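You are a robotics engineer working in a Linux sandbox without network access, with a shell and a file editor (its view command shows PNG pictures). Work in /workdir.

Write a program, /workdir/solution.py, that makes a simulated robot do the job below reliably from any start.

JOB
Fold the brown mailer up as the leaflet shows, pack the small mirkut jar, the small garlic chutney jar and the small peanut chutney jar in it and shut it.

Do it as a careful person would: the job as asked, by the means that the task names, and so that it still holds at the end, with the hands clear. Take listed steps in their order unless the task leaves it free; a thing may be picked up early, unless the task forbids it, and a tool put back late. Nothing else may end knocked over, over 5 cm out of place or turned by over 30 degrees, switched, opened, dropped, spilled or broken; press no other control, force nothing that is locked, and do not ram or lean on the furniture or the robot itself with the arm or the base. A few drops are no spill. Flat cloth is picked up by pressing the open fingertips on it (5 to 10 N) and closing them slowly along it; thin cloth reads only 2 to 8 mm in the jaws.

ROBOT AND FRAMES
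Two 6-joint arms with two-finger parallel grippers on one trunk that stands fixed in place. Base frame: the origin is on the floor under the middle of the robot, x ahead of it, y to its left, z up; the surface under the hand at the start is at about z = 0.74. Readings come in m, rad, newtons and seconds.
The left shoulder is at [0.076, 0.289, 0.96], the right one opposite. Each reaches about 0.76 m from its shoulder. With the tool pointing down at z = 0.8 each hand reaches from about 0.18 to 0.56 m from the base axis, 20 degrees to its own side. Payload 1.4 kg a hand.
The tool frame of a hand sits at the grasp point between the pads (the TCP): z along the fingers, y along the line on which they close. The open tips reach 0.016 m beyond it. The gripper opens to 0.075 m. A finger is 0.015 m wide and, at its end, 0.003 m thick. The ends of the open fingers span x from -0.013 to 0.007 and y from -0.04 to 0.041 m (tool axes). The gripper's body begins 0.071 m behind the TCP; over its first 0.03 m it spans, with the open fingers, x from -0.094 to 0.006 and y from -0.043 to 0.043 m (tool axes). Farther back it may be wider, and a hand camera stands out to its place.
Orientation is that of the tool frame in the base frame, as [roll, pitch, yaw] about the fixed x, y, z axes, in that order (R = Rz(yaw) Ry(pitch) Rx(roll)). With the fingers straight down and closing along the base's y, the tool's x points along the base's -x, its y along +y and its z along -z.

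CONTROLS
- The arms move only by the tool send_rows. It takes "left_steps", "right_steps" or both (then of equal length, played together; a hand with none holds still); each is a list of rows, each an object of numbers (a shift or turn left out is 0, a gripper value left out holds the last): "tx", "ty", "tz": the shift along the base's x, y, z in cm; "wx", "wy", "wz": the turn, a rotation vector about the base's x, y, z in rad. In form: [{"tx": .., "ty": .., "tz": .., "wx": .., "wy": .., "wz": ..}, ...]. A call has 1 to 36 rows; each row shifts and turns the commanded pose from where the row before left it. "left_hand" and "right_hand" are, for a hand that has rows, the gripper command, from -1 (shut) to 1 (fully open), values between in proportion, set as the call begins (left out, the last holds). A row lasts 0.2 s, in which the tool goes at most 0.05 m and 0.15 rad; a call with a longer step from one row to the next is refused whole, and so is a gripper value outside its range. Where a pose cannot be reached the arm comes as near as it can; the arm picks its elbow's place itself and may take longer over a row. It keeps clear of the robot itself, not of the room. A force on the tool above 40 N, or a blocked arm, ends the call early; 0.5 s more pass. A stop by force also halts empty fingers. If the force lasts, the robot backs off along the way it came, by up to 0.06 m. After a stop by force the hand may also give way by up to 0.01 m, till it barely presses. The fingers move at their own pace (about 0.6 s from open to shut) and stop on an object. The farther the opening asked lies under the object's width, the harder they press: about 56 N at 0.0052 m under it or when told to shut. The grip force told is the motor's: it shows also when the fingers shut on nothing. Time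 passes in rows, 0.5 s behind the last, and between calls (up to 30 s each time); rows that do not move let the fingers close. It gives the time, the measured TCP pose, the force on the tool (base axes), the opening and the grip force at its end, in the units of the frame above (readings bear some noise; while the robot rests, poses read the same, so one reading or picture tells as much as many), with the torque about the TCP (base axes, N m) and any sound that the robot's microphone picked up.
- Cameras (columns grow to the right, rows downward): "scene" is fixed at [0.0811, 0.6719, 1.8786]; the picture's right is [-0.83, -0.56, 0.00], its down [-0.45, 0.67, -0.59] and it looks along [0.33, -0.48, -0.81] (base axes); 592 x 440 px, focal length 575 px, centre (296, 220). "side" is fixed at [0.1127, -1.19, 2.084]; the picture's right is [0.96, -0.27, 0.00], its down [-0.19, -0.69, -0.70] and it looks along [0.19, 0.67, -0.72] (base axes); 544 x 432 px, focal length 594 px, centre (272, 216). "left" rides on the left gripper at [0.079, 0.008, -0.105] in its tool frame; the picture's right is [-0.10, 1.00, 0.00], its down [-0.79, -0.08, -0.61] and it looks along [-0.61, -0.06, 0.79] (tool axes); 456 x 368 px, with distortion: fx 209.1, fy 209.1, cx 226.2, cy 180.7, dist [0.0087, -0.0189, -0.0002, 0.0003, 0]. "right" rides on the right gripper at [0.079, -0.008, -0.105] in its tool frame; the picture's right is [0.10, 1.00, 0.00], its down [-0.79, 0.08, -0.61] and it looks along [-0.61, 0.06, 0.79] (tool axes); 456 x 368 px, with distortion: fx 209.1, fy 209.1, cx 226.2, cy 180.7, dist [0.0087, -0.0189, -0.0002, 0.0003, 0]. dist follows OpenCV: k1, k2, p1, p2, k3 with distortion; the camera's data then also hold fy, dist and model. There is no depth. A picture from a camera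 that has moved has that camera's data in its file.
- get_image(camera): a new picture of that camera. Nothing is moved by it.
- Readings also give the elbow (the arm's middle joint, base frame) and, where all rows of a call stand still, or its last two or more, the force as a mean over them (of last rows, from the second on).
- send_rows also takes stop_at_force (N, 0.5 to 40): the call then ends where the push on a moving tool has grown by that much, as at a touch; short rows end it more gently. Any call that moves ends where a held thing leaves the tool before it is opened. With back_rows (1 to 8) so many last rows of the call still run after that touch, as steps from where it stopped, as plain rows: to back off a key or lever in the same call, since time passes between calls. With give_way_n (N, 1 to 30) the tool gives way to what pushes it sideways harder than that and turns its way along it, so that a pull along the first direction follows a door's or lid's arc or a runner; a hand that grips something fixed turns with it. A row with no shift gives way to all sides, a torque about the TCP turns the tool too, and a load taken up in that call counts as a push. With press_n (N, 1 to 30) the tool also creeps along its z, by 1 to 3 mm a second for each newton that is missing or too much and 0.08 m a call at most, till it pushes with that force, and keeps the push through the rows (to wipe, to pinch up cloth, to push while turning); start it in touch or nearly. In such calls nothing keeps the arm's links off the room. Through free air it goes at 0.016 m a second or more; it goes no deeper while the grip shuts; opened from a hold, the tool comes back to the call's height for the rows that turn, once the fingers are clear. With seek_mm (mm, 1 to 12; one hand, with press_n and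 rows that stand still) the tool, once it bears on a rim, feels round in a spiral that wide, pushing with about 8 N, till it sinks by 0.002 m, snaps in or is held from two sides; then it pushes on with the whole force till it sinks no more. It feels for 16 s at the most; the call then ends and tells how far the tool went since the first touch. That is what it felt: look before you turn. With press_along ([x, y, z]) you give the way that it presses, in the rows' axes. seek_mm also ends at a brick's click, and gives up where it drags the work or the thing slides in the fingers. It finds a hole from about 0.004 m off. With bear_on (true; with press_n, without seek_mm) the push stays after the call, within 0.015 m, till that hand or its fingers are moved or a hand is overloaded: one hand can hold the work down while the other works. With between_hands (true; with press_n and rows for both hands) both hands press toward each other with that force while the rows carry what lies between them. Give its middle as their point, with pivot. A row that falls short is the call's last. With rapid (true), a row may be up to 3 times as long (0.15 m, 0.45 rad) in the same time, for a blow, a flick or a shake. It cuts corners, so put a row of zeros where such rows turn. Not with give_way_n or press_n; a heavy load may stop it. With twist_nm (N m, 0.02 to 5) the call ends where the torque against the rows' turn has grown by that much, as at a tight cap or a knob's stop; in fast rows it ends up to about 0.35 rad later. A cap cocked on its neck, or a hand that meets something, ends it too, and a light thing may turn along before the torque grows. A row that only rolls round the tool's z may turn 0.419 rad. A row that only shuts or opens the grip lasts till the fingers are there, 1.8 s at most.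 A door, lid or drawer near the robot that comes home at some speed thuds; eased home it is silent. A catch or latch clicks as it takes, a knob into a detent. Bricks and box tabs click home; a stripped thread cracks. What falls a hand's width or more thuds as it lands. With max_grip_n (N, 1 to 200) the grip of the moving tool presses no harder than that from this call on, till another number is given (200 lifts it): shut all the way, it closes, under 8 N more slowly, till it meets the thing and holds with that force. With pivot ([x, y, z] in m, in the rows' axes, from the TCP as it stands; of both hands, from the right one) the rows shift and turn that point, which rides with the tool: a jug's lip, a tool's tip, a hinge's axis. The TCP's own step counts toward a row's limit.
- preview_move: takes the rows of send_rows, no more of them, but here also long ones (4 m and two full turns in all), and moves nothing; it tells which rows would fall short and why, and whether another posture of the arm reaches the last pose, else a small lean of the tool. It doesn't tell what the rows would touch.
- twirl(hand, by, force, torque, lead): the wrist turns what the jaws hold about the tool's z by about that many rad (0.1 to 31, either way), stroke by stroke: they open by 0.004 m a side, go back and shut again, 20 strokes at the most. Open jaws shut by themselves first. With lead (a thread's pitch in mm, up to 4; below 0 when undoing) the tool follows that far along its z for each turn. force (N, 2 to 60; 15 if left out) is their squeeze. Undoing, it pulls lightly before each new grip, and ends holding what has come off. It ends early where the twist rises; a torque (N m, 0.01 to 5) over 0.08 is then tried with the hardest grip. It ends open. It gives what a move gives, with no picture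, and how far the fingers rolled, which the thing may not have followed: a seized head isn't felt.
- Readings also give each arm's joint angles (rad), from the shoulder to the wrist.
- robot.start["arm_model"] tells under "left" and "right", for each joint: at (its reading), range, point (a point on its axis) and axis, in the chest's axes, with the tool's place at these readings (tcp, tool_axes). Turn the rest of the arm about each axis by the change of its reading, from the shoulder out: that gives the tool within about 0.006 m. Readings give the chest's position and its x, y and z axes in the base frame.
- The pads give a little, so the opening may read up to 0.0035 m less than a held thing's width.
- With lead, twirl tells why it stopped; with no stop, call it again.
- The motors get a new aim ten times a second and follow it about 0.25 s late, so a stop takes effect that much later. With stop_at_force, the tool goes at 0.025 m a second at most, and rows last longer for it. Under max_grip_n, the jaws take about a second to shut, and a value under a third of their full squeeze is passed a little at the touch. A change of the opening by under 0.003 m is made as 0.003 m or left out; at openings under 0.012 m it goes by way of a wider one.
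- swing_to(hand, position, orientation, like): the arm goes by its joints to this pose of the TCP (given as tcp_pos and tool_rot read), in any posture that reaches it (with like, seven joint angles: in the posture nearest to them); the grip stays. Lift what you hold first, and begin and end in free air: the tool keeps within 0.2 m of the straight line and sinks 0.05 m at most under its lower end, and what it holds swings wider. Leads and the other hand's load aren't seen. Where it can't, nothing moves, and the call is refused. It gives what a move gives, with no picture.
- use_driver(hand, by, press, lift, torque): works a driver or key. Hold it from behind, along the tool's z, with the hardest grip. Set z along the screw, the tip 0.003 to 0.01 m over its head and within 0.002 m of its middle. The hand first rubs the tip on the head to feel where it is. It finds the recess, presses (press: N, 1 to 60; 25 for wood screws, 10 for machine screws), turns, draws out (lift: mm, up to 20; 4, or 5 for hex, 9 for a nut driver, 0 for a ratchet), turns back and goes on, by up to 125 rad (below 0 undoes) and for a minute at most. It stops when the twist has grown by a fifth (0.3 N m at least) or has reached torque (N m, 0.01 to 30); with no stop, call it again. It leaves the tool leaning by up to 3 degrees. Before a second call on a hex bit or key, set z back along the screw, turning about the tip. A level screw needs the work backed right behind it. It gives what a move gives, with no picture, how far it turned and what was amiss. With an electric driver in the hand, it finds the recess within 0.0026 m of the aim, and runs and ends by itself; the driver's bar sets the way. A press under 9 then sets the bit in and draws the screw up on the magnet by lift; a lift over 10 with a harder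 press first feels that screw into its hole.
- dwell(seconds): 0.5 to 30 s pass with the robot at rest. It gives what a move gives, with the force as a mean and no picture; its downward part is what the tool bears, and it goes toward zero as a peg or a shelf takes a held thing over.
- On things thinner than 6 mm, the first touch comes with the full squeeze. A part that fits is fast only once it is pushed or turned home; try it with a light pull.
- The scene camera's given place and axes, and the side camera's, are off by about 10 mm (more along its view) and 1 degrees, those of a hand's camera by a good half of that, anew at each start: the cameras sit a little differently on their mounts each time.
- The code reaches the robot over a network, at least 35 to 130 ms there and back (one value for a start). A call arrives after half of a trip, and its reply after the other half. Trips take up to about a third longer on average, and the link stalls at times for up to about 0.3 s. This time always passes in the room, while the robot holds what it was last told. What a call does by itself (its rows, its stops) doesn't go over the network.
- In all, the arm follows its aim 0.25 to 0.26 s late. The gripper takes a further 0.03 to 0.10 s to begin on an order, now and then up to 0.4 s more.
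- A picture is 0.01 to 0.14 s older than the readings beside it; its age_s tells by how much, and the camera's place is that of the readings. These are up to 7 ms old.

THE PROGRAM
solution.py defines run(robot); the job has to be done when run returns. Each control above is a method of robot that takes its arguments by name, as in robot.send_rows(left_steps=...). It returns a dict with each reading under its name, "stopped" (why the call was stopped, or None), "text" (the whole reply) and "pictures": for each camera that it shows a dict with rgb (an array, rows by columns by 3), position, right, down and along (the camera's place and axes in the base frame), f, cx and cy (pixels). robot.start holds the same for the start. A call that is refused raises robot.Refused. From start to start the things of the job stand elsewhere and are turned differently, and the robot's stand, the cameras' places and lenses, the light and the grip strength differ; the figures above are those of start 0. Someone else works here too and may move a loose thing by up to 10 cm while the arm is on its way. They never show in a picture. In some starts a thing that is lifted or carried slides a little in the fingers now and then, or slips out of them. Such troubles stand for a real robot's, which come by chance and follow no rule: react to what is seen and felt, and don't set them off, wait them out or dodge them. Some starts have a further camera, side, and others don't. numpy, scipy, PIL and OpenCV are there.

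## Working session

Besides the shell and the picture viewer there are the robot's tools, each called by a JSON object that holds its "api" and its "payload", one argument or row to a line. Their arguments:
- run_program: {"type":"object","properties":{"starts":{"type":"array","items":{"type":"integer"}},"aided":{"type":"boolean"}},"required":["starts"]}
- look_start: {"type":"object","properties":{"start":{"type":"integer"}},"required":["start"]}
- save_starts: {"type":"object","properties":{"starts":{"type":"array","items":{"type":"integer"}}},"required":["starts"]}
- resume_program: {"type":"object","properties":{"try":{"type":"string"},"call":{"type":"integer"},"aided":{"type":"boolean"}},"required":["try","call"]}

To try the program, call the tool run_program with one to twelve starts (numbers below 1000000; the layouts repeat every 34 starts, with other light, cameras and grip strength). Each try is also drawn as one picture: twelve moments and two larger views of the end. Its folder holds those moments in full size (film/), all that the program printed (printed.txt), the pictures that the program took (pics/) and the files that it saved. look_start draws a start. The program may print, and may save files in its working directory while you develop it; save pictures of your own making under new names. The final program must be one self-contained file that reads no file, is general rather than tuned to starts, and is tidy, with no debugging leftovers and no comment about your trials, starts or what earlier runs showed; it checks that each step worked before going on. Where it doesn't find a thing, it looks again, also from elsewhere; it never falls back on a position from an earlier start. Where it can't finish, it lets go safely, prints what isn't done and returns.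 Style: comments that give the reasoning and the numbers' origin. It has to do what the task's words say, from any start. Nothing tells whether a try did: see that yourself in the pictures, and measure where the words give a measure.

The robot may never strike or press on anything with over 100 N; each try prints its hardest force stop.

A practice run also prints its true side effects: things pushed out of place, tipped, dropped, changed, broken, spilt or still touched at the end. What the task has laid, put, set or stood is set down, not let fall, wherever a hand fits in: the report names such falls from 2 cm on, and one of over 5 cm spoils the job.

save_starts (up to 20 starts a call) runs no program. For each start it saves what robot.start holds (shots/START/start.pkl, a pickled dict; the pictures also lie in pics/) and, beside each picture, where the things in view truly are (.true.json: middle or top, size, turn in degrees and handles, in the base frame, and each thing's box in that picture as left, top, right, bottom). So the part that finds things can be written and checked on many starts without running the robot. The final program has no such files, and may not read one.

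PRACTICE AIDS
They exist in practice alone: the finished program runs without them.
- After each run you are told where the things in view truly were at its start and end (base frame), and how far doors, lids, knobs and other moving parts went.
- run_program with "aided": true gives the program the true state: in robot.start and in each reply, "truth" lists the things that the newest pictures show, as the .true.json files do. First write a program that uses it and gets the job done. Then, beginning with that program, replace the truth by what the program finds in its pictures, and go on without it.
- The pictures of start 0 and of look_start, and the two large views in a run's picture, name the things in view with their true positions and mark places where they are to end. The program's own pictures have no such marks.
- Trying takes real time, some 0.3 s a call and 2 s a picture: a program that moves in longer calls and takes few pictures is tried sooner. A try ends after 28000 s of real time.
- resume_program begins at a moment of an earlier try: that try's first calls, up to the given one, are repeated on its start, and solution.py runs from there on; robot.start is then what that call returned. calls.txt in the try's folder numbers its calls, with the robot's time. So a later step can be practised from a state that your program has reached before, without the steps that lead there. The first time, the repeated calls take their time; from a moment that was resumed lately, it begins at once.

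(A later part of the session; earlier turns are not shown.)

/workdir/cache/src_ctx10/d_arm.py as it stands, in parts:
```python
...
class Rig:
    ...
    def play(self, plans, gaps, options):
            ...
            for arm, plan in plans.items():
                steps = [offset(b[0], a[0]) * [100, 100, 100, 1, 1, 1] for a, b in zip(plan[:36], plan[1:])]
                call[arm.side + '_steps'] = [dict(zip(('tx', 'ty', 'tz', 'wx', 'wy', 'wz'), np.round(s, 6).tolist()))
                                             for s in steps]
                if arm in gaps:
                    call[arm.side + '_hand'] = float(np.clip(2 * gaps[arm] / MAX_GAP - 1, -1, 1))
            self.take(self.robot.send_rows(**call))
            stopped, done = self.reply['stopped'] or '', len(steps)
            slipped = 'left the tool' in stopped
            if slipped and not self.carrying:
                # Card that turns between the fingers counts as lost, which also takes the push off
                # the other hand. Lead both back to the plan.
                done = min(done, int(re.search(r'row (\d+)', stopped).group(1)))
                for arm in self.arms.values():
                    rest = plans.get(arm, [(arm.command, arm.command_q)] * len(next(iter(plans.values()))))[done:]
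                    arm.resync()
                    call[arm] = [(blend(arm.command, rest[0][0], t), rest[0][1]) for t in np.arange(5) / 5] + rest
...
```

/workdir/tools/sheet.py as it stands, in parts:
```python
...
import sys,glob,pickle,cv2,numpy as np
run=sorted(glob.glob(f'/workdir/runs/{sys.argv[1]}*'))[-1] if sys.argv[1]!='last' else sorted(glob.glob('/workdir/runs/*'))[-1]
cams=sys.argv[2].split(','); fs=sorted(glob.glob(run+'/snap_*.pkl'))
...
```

{"api": "run_program", "payload": {
  "starts": [47,44,37,35],
  "aided": true
}}

```text
start 47: the program ran to its end; ended at 202 s after 132 calls; force stops 0; side effects: gift tray was pushed out of place; picture: runs/073_start47/film.png
truly, at the start (base frame, m): brown mailer middle [0.353, 0.22, 0.741], turned -26.0 degrees; small mirkut jar middle [0.263, -0.163, 0.766], turned -83.0 degrees; brown mailer inside top [0.354, 0.223, 0.743], turned -26.0 degrees; small garlic chutney jar middle [0.343, -0.182, 0.766], turned -83.0 degrees; small peanut chutney jar middle [0.423, -0.2, 0.766], turned -83.0 degrees; rice tin middle [0.315, -0.585, 0.762], turned -90.0 degrees; top lunch tin middle [0.455, -0.585, 0.762], turned -90.0 degrees; brown mailer front wall middle [0.313, 0.14, 0.741], turned to 0.0 degrees (shut 90.0, open 0.0); brown mailer left front ear middle [0.206, 0.194, 0.741], turned to -0.0 degrees (shut 90.0, open 0.0); brown mailer right front ear middle [0.421, 0.087, 0.741], turned to -0.0 degrees (shut 90.0, open 0.0); brown mailer left outer wall middle [0.234, 0.279, 0.741], turned to -0.0 degrees (shut 90.0, open 0.0); brown mailer left wall top middle [0.201, 0.295, 0.741], turned to -0.0 degrees (shut 90.0, open 0.0); napkin middle [0.387, -0.815, 0.765], its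 own corners [[0.425, -0.811, 0.741], [0.445, -0.897, 0.741], [0.422, -0.828, 0.79], [0.344, -0.716, 0.742]], 20% lying open; brown mailer left inner wall middle [0.169, 0.311, 0.741], turned to -0.0 degrees (shut 90.0, open 0.0); brown mailer right outer wall middle [0.471, 0.161, 0.741], turned to -0.0 degrees (shut 90.0, open 0.0); mirkut pot middle [0.57, -0.71, 0.752], turned -90.0 degrees
truly, at the end (base frame, m): brown mailer middle [0.229, 0.18, 0.746], turned -90.0 degrees; small mirkut jar middle [0.275, -0.266, 0.766], turned -72.0 degrees; brown mailer inside top [0.233, 0.18, 0.747], turned -90.0 degrees; small garlic chutney jar middle [0.357, -0.268, 0.766], turned -72.0 degrees; small peanut chutney jar middle [0.439, -0.271, 0.766], turned -72.0 degrees; brown mailer left outer wall middle [0.23, 0.312, 0.746], turned to 0.5 degrees (shut 90.0, open 0.0); brown mailer front wall middle [0.139, 0.181, 0.752], turned to -0.5 degrees (shut 90.0, open 0.0); brown mailer left front ear middle [0.141, 0.301, 0.752], turned to 0.0 degrees (shut 90.0, open 0.0); brown mailer left wall top middle [0.23, 0.349, 0.746], turned to 0.0 degrees (shut 90.0, open 0.0); brown mailer right wall top middle [0.228, 0.011, 0.746], turned to 0.0 degrees (shut 90.0, open 0.0); brown mailer right inner wall middle [0.228, -0.025, 0.747], turned to 0.0 degrees (shut 90.0, open 0.0); brown mailer back wall middle [0.319, 0.18, 0.742], turned to 4.2 degrees (shut 90.0, open 0.0); brown mailer left back ear middle [0.318, 0.3, 0.742], turned to 0.1 degrees (shut 90.0, open 0.0); brown mailer right outer wall middle [0.228, 0.048, 0.746], turned to 0.5 degrees (shut 90.0, open 0.0); brown mailer right back ear middle [0.316, 0.06, 0.742], turned to 0.1 degrees (shut 90.0, open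 0.0); brown mailer left inner wall middle [0.23, 0.385, 0.747], turned to 0.0 degrees (shut 90.0, open 0.0)
truly, parts that move: brown mailer front wall turns from 90 (shut) to 0 (open) degrees: 0 at the start, -0.5 to 12.4 on the way, -0.5 at the end; brown mailer left front ear turns from 90 (shut) to 0 (open) degrees: -0 at the start, -0 to -0 on the way, 0 at the end; brown mailer right front ear turns from 90 (shut) to 0 (open) degrees: -0 at the start, -0 to -0 on the way, 0 at the end; brown mailer left outer wall turns from 90 (shut) to 0 (open) degrees: -0 at the start, -0 to 2.7 on the way, 0.5 at the end; brown mailer left wall top turns from 90 (shut) to 0 (open) degrees: -0 at the start, -0 to -0 on the way, 0 at the end; brown mailer left inner wall turns from 90 (shut) to 0 (open) degrees: -0 at the start, -0 to -0 on the way, 0 at the end; brown mailer right outer wall turns from 90 (shut) to 0 (open) degrees: -0 at the start, -0 to 2.6 on the way, 0.5 at the end; brown mailer left lid wing turns from 90 (shut) to 0 (open) degrees: 0 at the start, 0 to 0.1 on the way, 0.1 at the end
  4.9] [0.  0.  3.1] [ 0.2 -0.4 -0.2]
  right 6 [-1.1  0.6  1.1 -1.9 -1.4 -0.6] [-0.  -0.   1.6] [-0.3 -1.2 -0.8]
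LOC [177] : (358,119,4) 
== raise_front_front call 122
   DECK 4 mm
   extra {'right hand out of reach, approached as far as the arm can': "row 9 (row 9: the arm would meet the robot's body; short by 0.018 m and 0.07 rad)"}
BLOCKED a hand was stopped: out of reach
   extra {'left hand out of reach, approached as far as the arm can': "row 5 (row 5: the arm would meet the robot's body; short by 0.017 m and 0.07 rad)"}
FAILED Blocked('a hand was stopped: out of reach') (897, 'play')

start 44: the program ran to its end; ended at 900 s after 507 calls; force stops 3, the hardest at 43 N; side effects: gift tray was pushed out of place; picture: runs/073_start44/film.png
truly, at the start (base frame, m): brown mailer middle [0.471, 0.095, 0.741], turned -120.0 degrees; small mirkut jar middle [0.618, -0.3, 0.766], turned -26.0 degrees; brown mailer inside top [0.474, 0.093, 0.743], turned -120.0 degrees; small garlic chutney jar middle [0.678, -0.243, 0.766], turned -26.0 degrees; small peanut chutney jar middle [0.737, -0.187, 0.766], turned -26.0 degrees; brown mailer right front ear middle [0.334, 0.034, 0.741], turned to -0.0 degrees (shut 90.0, open 0.0); brown mailer right inner wall middle [0.369, -0.084, 0.741], turned to 0.0 degrees (shut 90.0, open 0.0); brown mailer right wall top middle [0.387, -0.052, 0.741], turned to 0.0 degrees (shut 90.0, open 0.0); brown mailer right outer wall middle [0.406, -0.02, 0.741], turned to -0.0 degrees (shut 90.0, open 0.0); brown mailer front wall middle [0.393, 0.139, 0.741], turned to 0.0 degrees (shut 90.0, open 0.0); brown mailer right back ear middle [0.488, -0.054, 0.741], turned to 0.0 degrees (shut 90.0, open 0.0); brown mailer right lid wing middle [0.571, -0.091, 0.741], turned to 0.0 degrees (shut 90.0, open 0.0);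 brown mailer left front ear middle [0.454, 0.243, 0.741], turned to -0.0 degrees (shut 90.0, open 0.0); brown mailer back wall middle [0.549, 0.05, 0.741], turned to -0.0 degrees (shut 90.0, open 0.0); brown mailer left outer wall middle [0.536, 0.209, 0.741], turned to -0.0 degrees (shut 90.0, open 0.0); jar tray middle [0.678, -0.243, 0.747], turned 44.0 degrees
truly, at the end (base frame, m): brown mailer middle [0.417, 0.124, 0.741], turned -85.0 degrees; small mirkut jar middle [0.41, 0.167, 0.765], turned 63.0 degrees; brown mailer inside top [0.421, 0.125, 0.743], turned -85.0 degrees; small garlic chutney jar middle [0.414, 0.119, 0.765], turned 54.0 degrees; small peanut chutney jar middle [0.416, 0.069, 0.765], turned 50.0 degrees; brown mailer right wall top middle [0.424, 0.029, 0.809], turned to 85.9 degrees (shut 90.0, open 0.0); brown mailer left wall top middle [0.409, 0.219, 0.809], turned to 87.9 degrees (shut 90.0, open 0.0); brown mailer right lid wing middle [0.481, 0.017, 0.863], turned to -0.9 degrees (shut 90.0, open 0.0); brown mailer left lid wing middle [0.463, 0.24, 0.863], turned to -0.8 degrees (shut 90.0, open 0.0); brown mailer right front ear middle [0.393, 0.027, 0.774], turned to 89.5 degrees (shut 90.0, open 0.0); brown mailer tuck flap middle [0.451, 0.127, 0.94], turned to 43.8 degrees (shut 90.0, open 0.0); brown mailer left front ear middle [0.378, 0.217, 0.774], turned to 89.5 degrees (shut 90.0, open 0.0); brown mailer right outer wall middle [0.425, 0.026, 0.775], turned to 89.6 degrees (shut 90.0, open 0.0); brown mailer right inner wall middle [0.424, 0.033, 0.776], turned to 93.5 degrees (shut 90.0, open 0.0); brown mailer left outer wall middle [0.409, 0.223, 0.775], turned to 89.6 degrees (shut 90.0, open 0.0); brown mailer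 left inner wall middle [0.41, 0.215, 0.776], turned to 91.5 degrees (shut 90.0, open 0.0)
truly, parts that move: brown mailer right front ear turns from 90 (shut) to 0 (open) degrees: -0 at the start, -28 to 144.9 on the way, 89.5 at the end; brown mailer right inner wall turns from 90 (shut) to 0 (open) degrees: 0 at the start, 0 to 121 on the way, 93.5 at the end; brown mailer right wall top turns from 90 (shut) to 0 (open) degrees: 0 at the start, 0 to 86.1 on the way, 85.9 at the end; brown mailer right outer wall turns from 90 (shut) to 0 (open) degrees: -0 at the start, -0 to 90.4 on the way, 89.6 at the end; brown mailer front wall turns from 90 (shut) to 0 (open) degrees: 0 at the start, -0.7 to 147.2 on the way, 89.4 at the end; brown mailer right back ear turns from 90 (shut) to 0 (open) degrees: 0 at the start, -24.7 to 148.7 on the way, 89.5 at the end; brown mailer right lid wing turns from 90 (shut) to 0 (open) degrees: 0 at the start, -1 to 0.1 on the way, -0.9 at the end; brown mailer left front ear turns from 90 (shut) to 0 (open) degrees: -0 at the start, -28 to 144.8 on the way, 89.5 at the end
0.7] lag[  3.2  -4.4 -35.7][-3.  8.  1.] E[ 4.9  3.1 -1.5] g2.0
[889] taken: (417,125,0) y5 t0 L=9 T=78
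    l tip[ 35.9  44.6 182.7] lag[ -3.7   3.  -12.9][2. 2. 1.] E[ 1.5 -0.4 -0.9] g63.0
    r tip[  6.2 -50.6 180.4] lag[  3.1  -4.3 -35.3][-3.  8.  1.] E[ 4.9  3.1 -1.5] g2.0
   extra {'right hand out of reach, approached as far as the arm can': 'row 1 (row 1: joint 4 at its end (1 is at the shoulder); short by 0.017 m and 0.052 rad)'}
BLOCKED a hand was stopped: out of reach
   MISS 14 mm
LOC [900] fold_tuck tuck: (413,119,4) L-1>4 T44>4
FAILED Unfinished('fold_tuck tuck') (1793, 'ensure')

start 37: the program ran to its end; ended at 1195 s after 693 calls; force stops 0; side effects: none; picture: runs/073_start37/film.png
truly, at the start (base frame, m): brown mailer middle [0.394, 0.241, 0.741], turned -119.0 degrees; small mirkut jar middle [0.478, -0.095, 0.766], turned -90.0 degrees; brown mailer inside top [0.398, 0.239, 0.743], turned -119.0 degrees; small garlic chutney jar middle [0.555, -0.123, 0.766], turned -90.0 degrees; small peanut chutney jar middle [0.632, -0.151, 0.766], turned -90.0 degrees; brown mailer right outer wall middle [0.329, 0.126, 0.741], turned to -0.0 degrees (shut 90.0, open 0.0); brown mailer right front ear middle [0.258, 0.18, 0.741], turned to -0.0 degrees (shut 90.0, open 0.0); rice tin middle [0.365, -0.535, 0.762], turned -90.0 degrees; brown mailer right wall top middle [0.311, 0.094, 0.741], turned to 0.0 degrees (shut 90.0, open 0.0); brown mailer front wall middle [0.316, 0.285, 0.741], turned to 0.0 degrees (shut 90.0, open 0.0); brown mailer right back ear middle [0.413, 0.093, 0.741], turned to 0.0 degrees (shut 90.0, open 0.0); brown mailer back wall middle [0.473, 0.197, 0.741], turned to -0.0 degrees (shut 90.0, open 0.0); brown mailer right inner wall middle [0.294, 0.063, 0.741], turned to 0.0 degrees (shut 90.0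, open 0.0); brown mailer right lid wing middle [0.495, 0.056, 0.741], turned to 0.0 degrees (shut 90.0, open 0.0); brown mailer left outer wall middle [0.459, 0.356, 0.741], turned to -0.0 degrees (shut 90.0, open 0.0); brown mailer lid middle [0.55, 0.154, 0.741], turned to -0.0 degrees (shut 90.0, open 0.0)
truly, at the end (base frame, m): brown mailer middle [0.419, 0.135, 0.741], turned -89.0 degrees; small mirkut jar middle [0.419, 0.189, 0.765], turned -3.0 degrees; brown mailer inside top [0.423, 0.135, 0.743], turned -89.0 degrees; small garlic chutney jar middle [0.419, 0.142, 0.765], turned 3.0 degrees; small peanut chutney jar middle [0.423, 0.091, 0.765], turned -17.0 degrees; rice tin middle [0.365, -0.535, 0.762], turned -90.0 degrees; brown mailer left wall top middle [0.417, 0.23, 0.808], turned to 90.8 degrees (shut 90.0, open 0.0); brown mailer left front ear middle [0.385, 0.229, 0.774], turned to 89.5 degrees (shut 90.0, open 0.0); top lunch tin middle [0.505, -0.535, 0.762], turned -90.0 degrees; brown mailer left outer wall middle [0.417, 0.233, 0.775], turned to 89.6 degrees (shut 90.0, open 0.0); brown mailer left inner wall middle [0.417, 0.226, 0.775], turned to 88.6 degrees (shut 90.0, open 0.0); brown mailer left lid wing middle [0.418, 0.218, 0.785], turned to 97.6 degrees (shut 90.0, open 0.0); brown mailer left back ear middle [0.448, 0.23, 0.773], turned to 89.5 degrees (shut 90.0, open 0.0); brown mailer tuck flap middle [0.365, 0.134, 0.78], turned to 91.2 degrees (shut 90.0, open 0.0); brown mailer front wall middle [0.362, 0.134, 0.775], turned to 89.3 degrees (shut 90.0, open 0.0); brown mailer lid middle [0.419, 0.135, 0.809], turned to 88.5 degrees (shut 90.0, open 0.0)
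truly, parts that move: brown mailer right outer wall turns from 90 (shut) to 0 (open) degrees: -0 at the start, -0.2 to 90.7 on the way, 89.6 at the end; brown mailer right front ear turns from 90 (shut) to 0 (open) degrees: -0 at the start, -30.5 to 144.9 on the way, 89.5 at the end; brown mailer right wall top turns from 90 (shut) to 0 (open) degrees: 0 at the start, 0 to 84.3 on the way, 81.7 at the end; brown mailer front wall turns from 90 (shut) to 0 (open) degrees: 0 at the start, -0.6 to 147.7 on the way, 89.3 at the end; brown mailer right back ear turns from 90 (shut) to 0 (open) degrees: 0 at the start, -27.3 to 145.1 on the way, 89.5 at the end; brown mailer back wall turns from 90 (shut) to 0 (open) degrees: -0 at the start, -0 to 147.5 on the way, 90.9 at the end; brown mailer right inner wall turns from 90 (shut) to 0 (open) degrees: 0 at the start, 0 to 123.4 on the way, 97.6 at the end; brown mailer right lid wing turns from 90 (shut) to 0 (open) degrees: 0 at the start, 0 to 172 on the way, 95.6 at the end
96 lW~98 T~91
    r tip[ 113.4 -363.5    6.6] lag[-1.6 -1.2 -0.3][-0. -0. -0.] E[ 0.2  1.4 -1. ] g2.4
[1185] drag: (419,135,0) y1 t0 L~88 rW=96 lW~98 T~91
    r tip[ 117.9 -338.7    6.5] lag[-0.3 -0.3 -0.2][-0.  0. -1.] E[ 0.3  1.5 -1. ] g2.4
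[1186] drag: (419,135,0) y1 t0 L=88 rW=96 lW~98 T~91
    r tip[ 123.2 -315.4    6.4] lag[ 0.   2.1 -0.1][ 0. -0. -0.] E[ 0.3  2.1 -1.1] g2.7
   tray [ 562.7 -121. ] -19 err [ 136.7 -260.8   68.3]
   MISS 3 mm
[1192] slid: (419,135,0) y1 t0 L~88 rW=96 lW~98 T~91
    r tip[ 123.6 -313.3  153.6] lag[-1.2  2.2 -7.4][ 0.  1. -1.] E[ 0.1  0.4 -1.7] g26.5
DONE

start 35: the program ran to its end; ended at 1082 s after 641 calls; force stops 1, the hardest at 46 N; side effects: gift tray was pushed out of place; picture: runs/073_start35/film.png
truly, at the start (base frame, m): brown mailer middle [0.427, 0.072, 0.741], turned -90.0 degrees; small mirkut jar middle [0.685, -0.253, 0.766], turned 130.0 degrees; brown mailer inside top [0.431, 0.072, 0.743], turned -90.0 degrees; small garlic chutney jar middle [0.608, -0.281, 0.766], turned 130.0 degrees; small peanut chutney jar middle [0.531, -0.309, 0.766], turned 130.0 degrees; brown mailer front wall middle [0.337, 0.073, 0.741], turned to 0.0 degrees (shut 90.0, open 0.0); brown mailer right front ear middle [0.337, -0.047, 0.741], turned to -0.0 degrees (shut 90.0, open 0.0); brown mailer left front ear middle [0.339, 0.193, 0.741], turned to -0.0 degrees (shut 90.0, open 0.0); brown mailer right outer wall middle [0.426, -0.06, 0.741], turned to -0.0 degrees (shut 90.0, open 0.0); brown mailer right wall top middle [0.426, -0.097, 0.741], turned to 0.0 degrees (shut 90.0, open 0.0); brown mailer right inner wall middle [0.426, -0.133, 0.741], turned to 0.0 degrees (shut 90.0, open 0.0); brown mailer left outer wall middle [0.428, 0.204, 0.741], turned to -0.0 degrees (shut 90.0, open 0.0); rice tin middle [0.415, -0.635, 0.762], turned -90.0 degrees; brown mailer back wall middle [0.517, 0.072, 0.741], turned to -0.0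 degrees (shut 90.0, open 0.0); brown mailer right back ear middle [0.515, -0.048, 0.741], turned to 0.0 degrees (shut 90.0, open 0.0); brown mailer left wall top middle [0.428, 0.241, 0.741], turned to 0.0 degrees (shut 90.0, open 0.0)
truly, at the end (base frame, m): brown mailer middle [0.41, 0.158, 0.741], turned -62.0 degrees; small mirkut jar middle [0.39, 0.199, 0.765], turned -129.0 degrees; brown mailer inside top [0.414, 0.16, 0.743], turned -62.0 degrees; small garlic chutney jar middle [0.408, 0.153, 0.765], turned -126.0 degrees; small peanut chutney jar middle [0.431, 0.105, 0.765], turned -118.0 degrees; brown mailer left lid wing middle [0.409, 0.284, 0.863], turned to -1.4 degrees (shut 90.0, open 0.0); brown mailer left wall top middle [0.366, 0.242, 0.809], turned to 88.3 degrees (shut 90.0, open 0.0); brown mailer right wall top middle [0.455, 0.074, 0.809], turned to 87.0 degrees (shut 90.0, open 0.0); brown mailer tuck flap middle [0.438, 0.173, 0.935], turned to 57.0 degrees (shut 90.0, open 0.0); brown mailer right lid wing middle [0.513, 0.086, 0.863], turned to -1.3 degrees (shut 90.0, open 0.0); brown mailer left front ear middle [0.339, 0.228, 0.773], turned to 89.5 degrees (shut 90.0, open 0.0); brown mailer right front ear middle [0.427, 0.06, 0.773], turned to 89.5 degrees (shut 90.0, open 0.0); brown mailer left outer wall middle [0.364, 0.245, 0.775], turned to 89.6 degrees (shut 90.0, open 0.0); brown mailer left inner wall middle [0.367, 0.239, 0.776], turned to 91.0 degrees (shut 90.0, open 0.0); brown mailer right outer wall middle [0.456, 0.071, 0.775], turned to 89.6 degrees (shut 90.0, open 0.0); brown mailer right inner wall middle [0.453, 0.077, 0.776], turned to 92.3 degrees (shut 90.0, open 0.0)
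truly, parts that move: brown mailer front wall turns from 90 (shut) to 0 (open) degrees: 0 at the start, 0 to 147.8 on the way, 91.1 at the end; brown mailer right front ear turns from 90 (shut) to 0 (open) degrees: -0 at the start, -31 to 144.6 on the way, 89.5 at the end; brown mailer left front ear turns from 90 (shut) to 0 (open) degrees: -0 at the start, -31 to 144 on the way, 89.5 at the end; brown mailer right outer wall turns from 90 (shut) to 0 (open) degrees: -0 at the start, -0 to 90.4 on the way, 89.6 at the end; brown mailer right wall top turns from 90 (shut) to 0 (open) degrees: 0 at the start, 0 to 87.4 on the way, 87 at the end; brown mailer right inner wall turns from 90 (shut) to 0 (open) degrees: 0 at the start, 0 to 121 on the way, 92.3 at the end; brown mailer left outer wall turns from 90 (shut) to 0 (open) degrees: -0 at the start, -0.4 to 90.2 on the way, 89.6 at the end; brown mailer back wall turns from 90 (shut) to 0 (open) degrees: -0 at the start, -0 to 141.6 on the way, 90 at the end
ag[14.3 -4.9 30. ][-4. 10.  4.] E[ 3.5 -2.7 10.6] g0.0
   mailer [419. 152.] 28 err [1.6 0.4 0.9]
[1068] slid: (410,158,0) y28 t0 T=57
    l tip[-123.7    5.1  120.8] lag[ 34.3 -35.   35. ][-11.   6.   2.] E[ 3.7 -6.2 11.6] g36.0
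LOC [1072] recentre: (417,152,27) T57>-9
   extra {'left hand out of reach, approached as far as the arm can': "row 9 (row 9: the arm would meet the robot's body; short by 0.005 m and 0.087 rad)"}
BLOCKED a hand was stopped: out of reach
   DECK 9 mm
LOC [1082] fold_wing right wing: (417,152,27) rW-1 T57>-92
FAILED Unfinished('fold_wing right wing') (1793, 'ensure')
```

```bash
cd /workdir; cat > tools/lg.py <<'E'
"lg.py RUN [from [to]] : short log; with from/to (regex) the full log between"
import sys,glob,re
for d in sorted(glob.glob(f'/workdir/runs/{sys.argv[1]}*')):
    L=[l.rstrip() for l in open(d+'/printed.txt') if l.strip()]; print('#####',d.split('/')[-1])
    if len(sys.argv)>2:
        i=next((k for k,l in enumerate(L) if re.search(sys.argv[2],l)),None)
        if i is None: continue
        j=next((k for k,l in enumerate(L) if k>i and len(sys.argv)>3 and re.search(sys.argv[3],l)),len(L)-1); o=''
        for l in L[i:j+1]:
            if l.startswith('   extra') and 'stopped in' in l: continue
            l=re.sub(r'\s+',' ',l).replace('[ ','[').replace('; the commanded pose is now the measured one','').replace(' t0','')
            l=re.sub(r'(lag\[[^]]*\])\[[^]]*\]',r'\1',l); l=re.sub(r'-?\d+\.\d*',lambda m:m.group(0) if l[m.start()-1]=='g' else f'{float(m.group(0)):.0f}',l) if ' tip[' in l else l
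            o+=('' if l.startswith((' l tip',' r tip')) else '\n')+l
        print(o); continue
    o=[]
    for l in L:
        l=re.sub(r'\s+',' ',l).replace('[ ','[').strip()
        if l.startswith('LOC'): l=re.sub(r'LOC \[(\d+)\] (\w*)[^:]*:',lambda m:f"\n{m[1]} {m[2].replace('fold_','')}",l); o.append(l)
        elif l.startswith('STOP'): o.append('<left>' if 'left the tool' in l else '<'+l[16:].split(';')[0][:70]+'>')
        elif l.startswith('extra') and 'out of reach' in l: o.append('<'+l[8:13]+l[l.index('(row'):][:60]+'>')
        elif l.startswith('extra') and 'heard' in l: o.append('<'+l.split("'heard': ")[1][:-1]+'>')
        elif l.startswith(('tray','mailer','jar err')):
            e=[abs(float(x)) for x in re.findall(r'-?\d+\.?\d*',l[l.index('err'):])]; o.append(l[0]+('' if max(e)<5 else l[l.index('err')+3:].replace(' ','',1) if max(e)<60 else '?'))
        elif l.startswith(('FAILED','DONE','cal ','jars','NOT','Not')): o.append(l.replace('array','')[:150])
        elif l.startswith(('DECK','CLOSE','LOW','MISS')) and (not o or o[-1][:3]!=l[:3]): o.append(' '.join(l.split()[:3]).replace(' mm',''))
    print(' '.join(o))
E
python3 tools/lg.py 073
```

```text
##### 073_start35
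cal [(6, 2.1), (6, 2.0)] t t[6. 1.3 -0. ] t[5.1 2.4 0.6] m m m m m m cal [(6, 2.3), (6, 4.0)] 
202  (395,116,3) 
242 raise_front (415,113,-0) ERR[5.2 1.5 -0.2] F48>54 B19 t19 
273 set_front (415,113,-0) F88 B19 rfe-15 lfe-15 t19 MISS 4 LOW body 11 MISS 8 
322 raise_back (377,120,11) B82 rbe-1 lbe-1 t0 
325 raise_back (377,120,11) B82 rbe-1 lbe-1 t0 
359 back_ear (377,120,11) B68 rbe81 
392 front_ear (377,118,11) rfe83 
430 back_ear (377,118,11) B69 lbe84 
464 front_ear (376,120,11) lfe82 
484 nudge_back (373,120,12) B83 m m 
510 recentre (420,118,3) <left> 
604 side (421,117,3) rO52 rT40>57 rI71>53 <row 2 (left hand): the force on the tool passed its limit at 46 N (the> 
628 side (421,146,2) rO51 rT26>41 rI71>56 <'click, click'> 
698 side (423,144,3) F88 B87 rfe90>84 rbe90>80 rO90 rT87>98 rI92 <'click, click'> 
755 side (424,145,2) lfe90>84 lbe90 lO90 lT88>94 lI92 j MISS 9 
792 mirkut (424,145,2) j 
826 garlic (423,145,2) j 
858 peanut (423,145,2) jars [(([2.2, 41.9, 25. ]), 0), (([-0.3, -5. , 25. ]), 0), (([2.2, -53.2, 25. ]), 0)] 
893 tuck (432,148,1) L2 T72 m m 
921 recentre (418,125,4) <left (row 6: the arm would meet the robot's body; short by 0.011 > <left (row 1: the arm would meet the robot's body; short by 0.02 m> 
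940 wing (373,139,12) rW-1 T57>-18 
943 wing (373,139,12) rW-1 T57>-9 m m m m m m m m m m 
1072 recentre (417,152,27) T57>-9 <left (row 9: the arm would meet the robot's body; short by 0.005 > DECK 9 
1082 wing (417,152,27) rW-1 T57>-92 FAILED Unfinished('fold_wing right wing') (1793, 'ensure')
##### 073_start37
cal [(6, 1.4), (6, 1.5)] t[5.3 2.6 0.8] t t[12.1 -3.5 0. ] t[12.1 -3.5 0.5] t[16.1 -3.9 0.8] t[17.1 -3.9 0.8] t[17.8 -3.9 0.8] t[16.8 -3.9 0.3] t[16.1 -3.9 0.3] m m cal [(6, 1.6), (6, 2.1)] 
238  (389,125,4) 
279 raise_front (413,122,2) ERR[6.4 0.4 0.2] F48 B20 t20 
310 set_front (414,119,2) F88 B20 rfe-14 lfe-14 t21 
356 raise_back (401,121,5) F80>90 B88 rbe-12 lbe-12 t0 
395 back_ear (402,121,6) F80>90 B71 rbe84 
429 front_ear (401,118,5) F88 rfe84 
468 back_ear (401,119,6) B74 lbe85 
502 front_ear (400,120,6) lfe82 
524 nudge_back (399,120,6) B88 m[1. -37.9 1. ] m m m[1.6 -41.7 1.8] m 
566 recentre (418,119,2) <row 13 (right hand): the arm was blocked (hand on something outside)> 
616 side (374,142,-10) B74 rO51 rT50>18 rI9>45 
620 side (374,142,-10) rO51 rT50>20 rI9>44 m m 
651 recentre (417,125,3) rO40 rT50>16 rI9>46 <left> <left> <'click, click'> 
713 side (421,128,3) B87 rfe90>85 rbe90>85 rO90 rT84>96 rI95>90 
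806 side (426,131,0) B91 rT84>90 rI95>90 lO0 lT4 lI8>3 <'click, click'> 
861 side (427,132,0) lfe90>79 lbe90>84 rT84>90 rI95>90 lO90 lT89>100 lI90 j MISS 4 
895 mirkut (427,132,0) rT84>90 rI95>90 j 
927 garlic (427,132,0) rT84>90 rI95>90 j 
959 peanut (429,131,1) rT84>90 rI95>90 jars [(([1.9, 54. , 25. ]), 0), (([1.2, 7. , 25. ]), 0), (([3.5, -42.1, 25. ]), 0)] 
993 tuck (432,133,2) rT84>90 rI95>90 L3 T76 
1037 wing (425,134,0) rT84>90 rI95>90 rW96 
1078 wing (425,133,0) rT83>90 rI96>90 lW57 
1121 wing (424,133,0) rT82>90 rI98>90 lW98 
1160 shut (425,134,0) rT82>90 rI98>90 L88 T91 jars [(([0.9, 54. , 25. ]), 0), (([0.1, 7. , 25. ]), 0), (([3.2, -44.1, 25. ]), 0)] t? t? MISS 3 DONE
##### 073_start44
cal [(6, 2.6), (6, 2.7)] t t t m m m m m m[-5.6 6.7 -2.4] m[-5.6 8.7 -2.3] m[-7. 8.7 -3.2] m[-5. 7.2 -1.6] m[-6.5 8.8 -2.2] cal [(6, 2.7), (6, 4.7)] 
235  (406,116,3) 
276 raise_front (429,116,2) ERR[3.4 0.4 -0.5] F47 B20 t20 
306 set_front (430,115,2) F88>93 B20 rfe-13 lfe-13 t20 MISS 5 LOW body 6 MISS 10 
352 raise_back (417,117,5) B87 rbe-11 lbe-11 t0 
391 back_ear (418,117,5) B74 rbe80 
424 front_ear (417,115,5) rfe83 
463 back_ear (417,115,5) B72 lbe85 
497 front_ear (416,116,5) lfe83 
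518 nudge_back (414,116,6) B88 <row 1 (right hand): the force on the tool passed its limit at 41 N (th> 
588 side (370,96,3) B82 rO52 rT36>52 rI72>55 
592 side (370,96,3) rO52 rT36>55 rI72>54 m[-0.8 8.2 -0.6] m[0.2 11.8 -0.5] 
620 recentre (415,112,3) B77 rT36>55 rI72>54 <row 1 (left hand): the force on the tool passed its limit at 43 N (the> 
644 side (414,119,5) B86 rbe86 rO52 rT27>48 rI72>52 <'click, click', 'stopped in row 1 (right hand)': 'the force on the tool passed its limit at 40 N (the readings are from after the stop); the commanded pose is now the measured one'> <row 1 (right hand): the force on the tool passed its limit at 40 N (th> 
717 side (415,119,6) rfe90>84 rbe90>84 rO90 rT86>115 rI93>70 <'click, click'> 
773 side (416,120,6) lfe90 lbe90 lO90 lT88>98 lI92>86 j[-10.8 0.9 0. ] 
807 mirkut (412,119,6) j[-8.8 -0.3 0. ] 
840 garlic (408,117,5) j[-5.5 -3. 0. ] 
872 peanut (407,116,4) jars [(([-2.2, 43.4, 25. ]), 0), (([-2.5, -5.8, 25. ]), 0), (([-3.8, -54.9, 25. ]), 0)] <right(row 1: joint 4 at its end (1 is at the shoulder); short by > MISS 14 
900 tuck (413,119,4) L-1>4 T44>4 FAILED Unfinished('fold_tuck tuck') (1793, 'ensure')
##### 073_start47
cal [(6, 1.4), (6, 2.6)] t t[5.3 1.3 1.7] t[-5. 2.3 1.5] m m m m cal [(6, 2.0), (6, 3.1)] 
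177  (358,119,4) DECK 4 <right(row 9: the arm would meet the robot's body; short by 0.018 > <left (row 5: the arm would meet the robot's body; short by 0.017 > FAILED Blocked('a hand was stopped: out of reach') (897, 'play')
```

```bash
cd /workdir; grep -v '^$' runs/023_*/printed.txt | head -8 | cut -c1-600; ls cache | paste -sd' '; python3 tools/lg.py 073_start35 '== fold_side_right' 'LOC \[698' | cut -c1-170
```

```text
every row is in reach
['stopped', 'text', 'every row is in reach', 'truth', 'pictures']
right hand would fall short: row 15, 16, 17, 18, 19, 20, 21, 22, 23, 24 (row 15: the arm would meet the other arm; short by 0.01 m and 0.0 rad; no clear posture reaches the last pose from here)
['stopped', 'text', 'right hand would fall short', 'truth', 'pictures']
left hand would fall short: row 1, 2, 3, 4 (row 1: joint 6 at its end (1 is at the shoulder); short by 0.017 m and 0.192 rad; no clear posture reaches the last pose from here; it does with the tool turned by [0.262, -0.035, -0.052] rad about the base axes)
['stopped', 'text', 'left hand would fall short', 'truth', 'pictures']
exp030.py exp034.py exp036.py exp037.py exp038.py exp039.py foot.pkl full.py maps.pkl prep.py probe.pkl src_ctx10 src_ctx7 src_ctx8
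##### 073_start35

== fold_side_right_outer call 250
 mailer [372. 121.2] 12 err [-0.6 1.5 0. ]
[496] down: (366,125,1) y13 F=87 B=83 rfe=83 lfe=82 rbe=81 lbe=84 l tip[-58 -29 44 ] lag[-1 0 -1] E[0 0 -0] g35.6
[498] held: (366,125,1) y13 F=87 B=82 rfe=83 lfe=82 rbe=81 lbe=84 l tip[-58 -29 44 ] lag[-1 0 -0] E[0 0 -0] g2.4
[499] drag: (382,124,1) y10 F=87 B=82 rfe=83 lfe=82 rbe=81 lbe=84 l tip[-58 -28 44] lag[-1 0 -1] E[0 0 -0] g2.4
[500] drag: (397,124,1) y7 F=87 B=82 rfe=83 lfe=82 rbe=81 lbe=84 l tip[-58 -28 44] lag[-0 0 -0] E[0 0 -0] g2.4
[501] drag: (413,124,1) y4 F=87 B=81 rfe=83 lfe=82 rbe=81 lbe=84 l tip[-58 -28 44] lag[-0 0 -1] E[0 0 -0] g2.4
 mailer [420. 122.] 4 err [0.4 4.5 1. ]
[507] slid: (413,124,1) y4 F=87 B=81 rfe=83 lfe=82 rbe=81 lbe=84 l tip[-59 -28 180] lag[1 -0 4] E[0 -0 1] g36.4
LOC [510] recentre: (420,118,3)
[525] a14: (413,124,0) y4 F=87 B=81 rfe=83 lfe=82 rbe=81 lbe=84 rT=15 rI=16
[529] swept: (413,124,0) y4 F=85 B=80 rfe=90 lfe=82 rbe~81 lbe=84 rO=90 rT=10 rI=14 r tip[-2 -57 125] lag[-3 4 0] E[-0 1 -0] g51.0
[532] free: (413,124,0) y4 F=85 B=80 rfe~90 lfe=82 rbe~81 lbe=84 rO=43 rT=4 rI=8
[535] down: (413,124,0) y4 F=85 B=79 rfe=90 lfe=82 rbe=95 lbe=84 rO=90 rT=68 rI=60 r tip[32 -74 44] lag[-10 -6 -15 ] E[-0 0 -2] g51.2
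[537] 34: (413,124,0) y4 F=85 B=79 rfe=90 lfe=82 rbe=93 lbe=84 rO=90 rT=63 rI=84 r tip[35 -84 37] lag[-10 -7 -17] E[0 0 -3] g34.2
 STOP stopped in row 1 (right hand): the held thing left the tool
[543] low: (414,124,0) y4 F=85 B=80 rfe=90 lfe=82 rbe=90 lbe=84 rO=90 rT=58 rI=107 r tip[36 -88 26 ] lag[-4 -1 -4 ] E[1 1 -4] g22.6
[546] drawn: (414,124,0) y4 F=85 B=80 rfe=90 lfe=82 rbe=90 lbe=84 rO=90 rT=59 rI=121 r tip[38 -95 28 ] lag[14 13 34] E[-3 -1 8] g9.0
[548] squeezed: (414,124,0) y4 F=85 B=81 rfe=90 lfe=82 rbe=90 lbe=84 rO=90 rT=59 rI=120 r tip[37 -95 28 ] lag[14 13 34] E[-3 -1 8] g8.8
[553] press 20: (414,124,0) y4 F=85 B=81 rfe=90 lfe=82 rbe=90 lbe=84 rO=90 rT=61 rI=119 r tip[34 -99 20] lag[-70 -52 -82] E[-5 -3 -9] g8.8
[554] squeezed: (414,124,0) y4 F=85 B=81 rfe=90 lfe=82 rbe=90 lbe=84 rO=90 rT=61 rI=119 r tip[34 -98 20] lag[-70 -53 -83] E[-5 -3 -9] g8.4
[556] loose: (414,124,0) y4 F=85 B=82 rfe=90 lfe=82 rbe=90 lbe=84 rO=90 rT=66 rI=110 r tip[31 -97 15] lag[-67 -54 -78] E[-5 -3 -8 ] g14.4
[560] squeezed: (414,124,0) y4 F=84 B=82 rfe=90 lfe=82 rbe=90 lbe=84 rO=90 rT=66 rI=114 r tip[35 -96 21] lag[-3 1 -2] E[-0 0 -0] g8.4
[565] press 24: (414,124,0) y4 F=84 B=82 rfe=90 lfe=82 rbe=90 lbe=84 rO=90 rT=67 rI=113 r tip[30 -98 15] lag[-81 -65 -90 ] E[-6 -4 -8] g8.8
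[566] squeezed: (414,124,0) y4 F=84 B=82 rfe=90 lfe=82 rbe=90 lbe=84 rO=90 rT=67 rI=113 r tip[30 -98 14] lag[-81 -65 -89] E[-6 -4 -8] g8.4
[568] loose: (414,124,0) y4 F=84 B=82 rfe=90 lfe=82 rbe=90 lbe=84 rO=90 rT=71 rI=104 r tip[29 -97 13] lag[-80 -66 -88] E[-6 -4 -8 ] g14.0
[572] squeezed: (414,124,0) y4 F=84 B=82 rfe=90 lfe=82 rbe=90 lbe=84 rO=90 rT=69 rI=111 r tip[34 -96 21 ] lag[-2 1 -2 ] E[-0 0 -0] g8.6
[577] press 26: (414,124,0) y4 F=84 B=82 rfe=90 lfe=82 rbe=90 lbe=84 rO=90 rT=69 rI=111 r tip[28 -100 12] lag[-87 -70 -93] E[-7 -4 -8] g8.6
[579] squeezed: (414,124,0) y4 F=84 B=82 rfe=90 lfe=82 rbe=90 lbe=84 rO=90 rT=69 rI=111 r tip[28 -100 12] lag[-87 -70 -93 ] E[-7 -4 -8] g8.6
[581] loose: (414,124,0) y4 F=84 B=82 rfe=90 lfe=82 rbe=90 lbe=84 rO=90 rT=70 rI=109 r tip[29 -98 12] lag[-88 -72 -93] E[-8 -5 -8] g13.6
[585] squeezed: (414,124,0) y4 F=84 B=82 rfe=90 lfe=82 rbe=90 lbe=84 rO=90 rT=68 rI=112 r tip[35 -97 22] lag[-3 2 -2] E[-0 0 -0] g8.4
[590] press 26: (414,123,0) y4 F=84 B=82 rfe=90 lfe=82 rbe=90 lbe=84 rO=90 rT=70 rI=110 r tip[29 -100 12] lag[-87 -69 -93] E[-8 -4 -8] g9.0
[592] squeezed: (414,123,0) y4 F=84 B=82 rfe=90 lfe=82 rbe=90 lbe=84 rO=90 rT=70 rI=110 r tip[28 -100 13] lag[-87 -70 -94] E[-7 -4 -8] g8.4
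[593] loose: (414,123,0) y4 F=84 B=82 rfe=90 lfe=82 rbe=90 lbe=84 rO=90 rT=70 rI=109 r tip[29 -98 13] lag[-87 -71 -94] E[-8 -5 -8] g14.4
LOC [604] fold_side right outer: (421,117,3) rO52 rT40>57 rI71>53
[619] down: (414,123,0) y4 F=84 B=92 rfe=88 lfe=82 rbe=142 lbe=84 rO=82 rT=26 rI=87 r tip[23 -84 66] lag[-1 4 -37] E[6 4 -12] g52.0
 STOP stopped in row 2 (left hand): the force on the tool passed its limit at 46 N (the readings are from after the stop)
BLOCKED a hand was stopped: stopped in row 2 (left hand): the force on the tool passed its limit at 46 N (the readings are from after the stop)
LOC [628] fold_side right outer: (421,146,2) rO51 rT26>41 rI71>56
[643] down: (415,152,0) y3 F=84 B=84 rfe=90 lfe=82 rbe=90 lbe=83 rO=90 rT=36 rI=92 r tip[19 -76 44] lag[3 -4 -16] E[3 1 -5] g52.2
[644] 34: (415,152,0) y3 F=84 B=83 rfe=89 lfe=82 rbe=89 lbe=83 rO=89 rT=47 rI=110 r tip[26 -86 21] lag[-0 -5 -1] E[-0 -1 0] g33.8
[648] low: (415,152,0) y3 F=84 B=83 rfe=90 lfe=82 rbe=89 lbe=83 rO=90 rT=51 rI=114 r tip[29 -90 20] lag[3 1 2] E[3 1 -1] g24.0
[651] drawn: (415,151,0) y3 F=84 B=83 rfe=90 lfe=82 rbe=90 lbe=83 rO=90 rT=58 rI=121 r tip[29 -97 23] lag[21 15 40] E[-1 -1 8] g8.6
[653] squeezed: (415,151,1) y3 F=84 B=83 rfe=90 lfe=82 rbe=90 lbe=83 rO=90 rT=59 rI=121 r tip[29 -96 23] lag[21 15 40] E[-1 -1 8] g8.6
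[658] press 20: (415,151,0) y3 F=84 B=83 rfe=90 lfe=82 rbe=90 lbe=83 rO=90 rT=60 rI=120 r tip[26 -98 15] lag[-59 -57 -82] E[-2 -3 -11] g8.6
[660] squeezed: (415,151,0) y3 F=84 B=83 rfe=90 lfe=82 rbe=90 lbe=83 rO=90 rT=60 rI=119 r tip[26 -98 15] lag[-59 -57 -82] E[-2 -3 -10] g8.6
[662] loose: (415,151,0) y3 F=84 B=83 rfe=90 lfe=82 rbe=90 lbe=83 rO=90 rT=70 rI=106 r tip[26 -96 15] lag[-60 -58 -82] E[-3 -3 -10] g14.0
[666] squeezed: (415,151,0) y4 F=84 B=83 rfe=90 lfe=82 rbe=90 lbe=83 rO=90 rT=68 rI=112 r tip[30 -97 20] lag[2 2 -1] E[1 0 -1] g8.4
[670] press 24: (415,151,0) y4 F=84 B=83 rfe=90 lfe=82 rbe=90 lbe=83 rO=90 rT=71 rI=109 r tip[24 -100 9] lag[-72 -68 -90] E[-4 -4 -10] g9.0
[672] squeezed: (415,151,0) y4 F=84 B=83 rfe=90 lfe=82 rbe=90 lbe=83 rO=90 rT=71 rI=109 r tip[24 -101 9] lag[-72 -67 -90] E[-4 -4 -10] g8.6
[674] loose: (415,151,0) y4 F=84 B=83 rfe=90 lfe=82 rbe=90 lbe=83 rO=90 rT=69 rI=109 r tip[24 -100 10] lag[-72 -68 -90] E[-4 -4 -10] g13.8
[679] squeezed: (416,151,0) y4 F=84 B=83 rfe=90 lfe=82 rbe=90 lbe=83 rO=90 rT=68 rI=112 r tip[31 -97 20] lag[1 2 -1] E[1 0 -1] g8.6
[683] press 26: (416,151,0) y4 F=84 B=83 rfe=90 lfe=82 rbe=90 lbe=83 rO=90 rT=72 rI=108 r tip[23 -102 6] lag[-78 -72 -94] E[-6 -4 -10] g9.0
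[685] squeezed: (416,151,0) y4 F=84 B=83 rfe=90 lfe=82 rbe=90 lbe=83 rO=90 rT=72 rI=108 r tip[23 -102 6] lag[-78 -72 -93] E[-6 -4 -10 ] g8.6
 extra {'heard': 'click, click'}
[687] loose: (416,151,0) y4 F=88 B=83 rfe=90 lfe=82 rbe=90 lbe=83 rO=90 rT=85 rI=95 r tip[23 -101 5] lag[-78 -74 -92] E[-6 -5 -10] g13.8
LOC [698] fold_side right outer: (423,144,3) F88 B87 rfe90>84 rbe90>80 rO90 rT87>98 rI92
```

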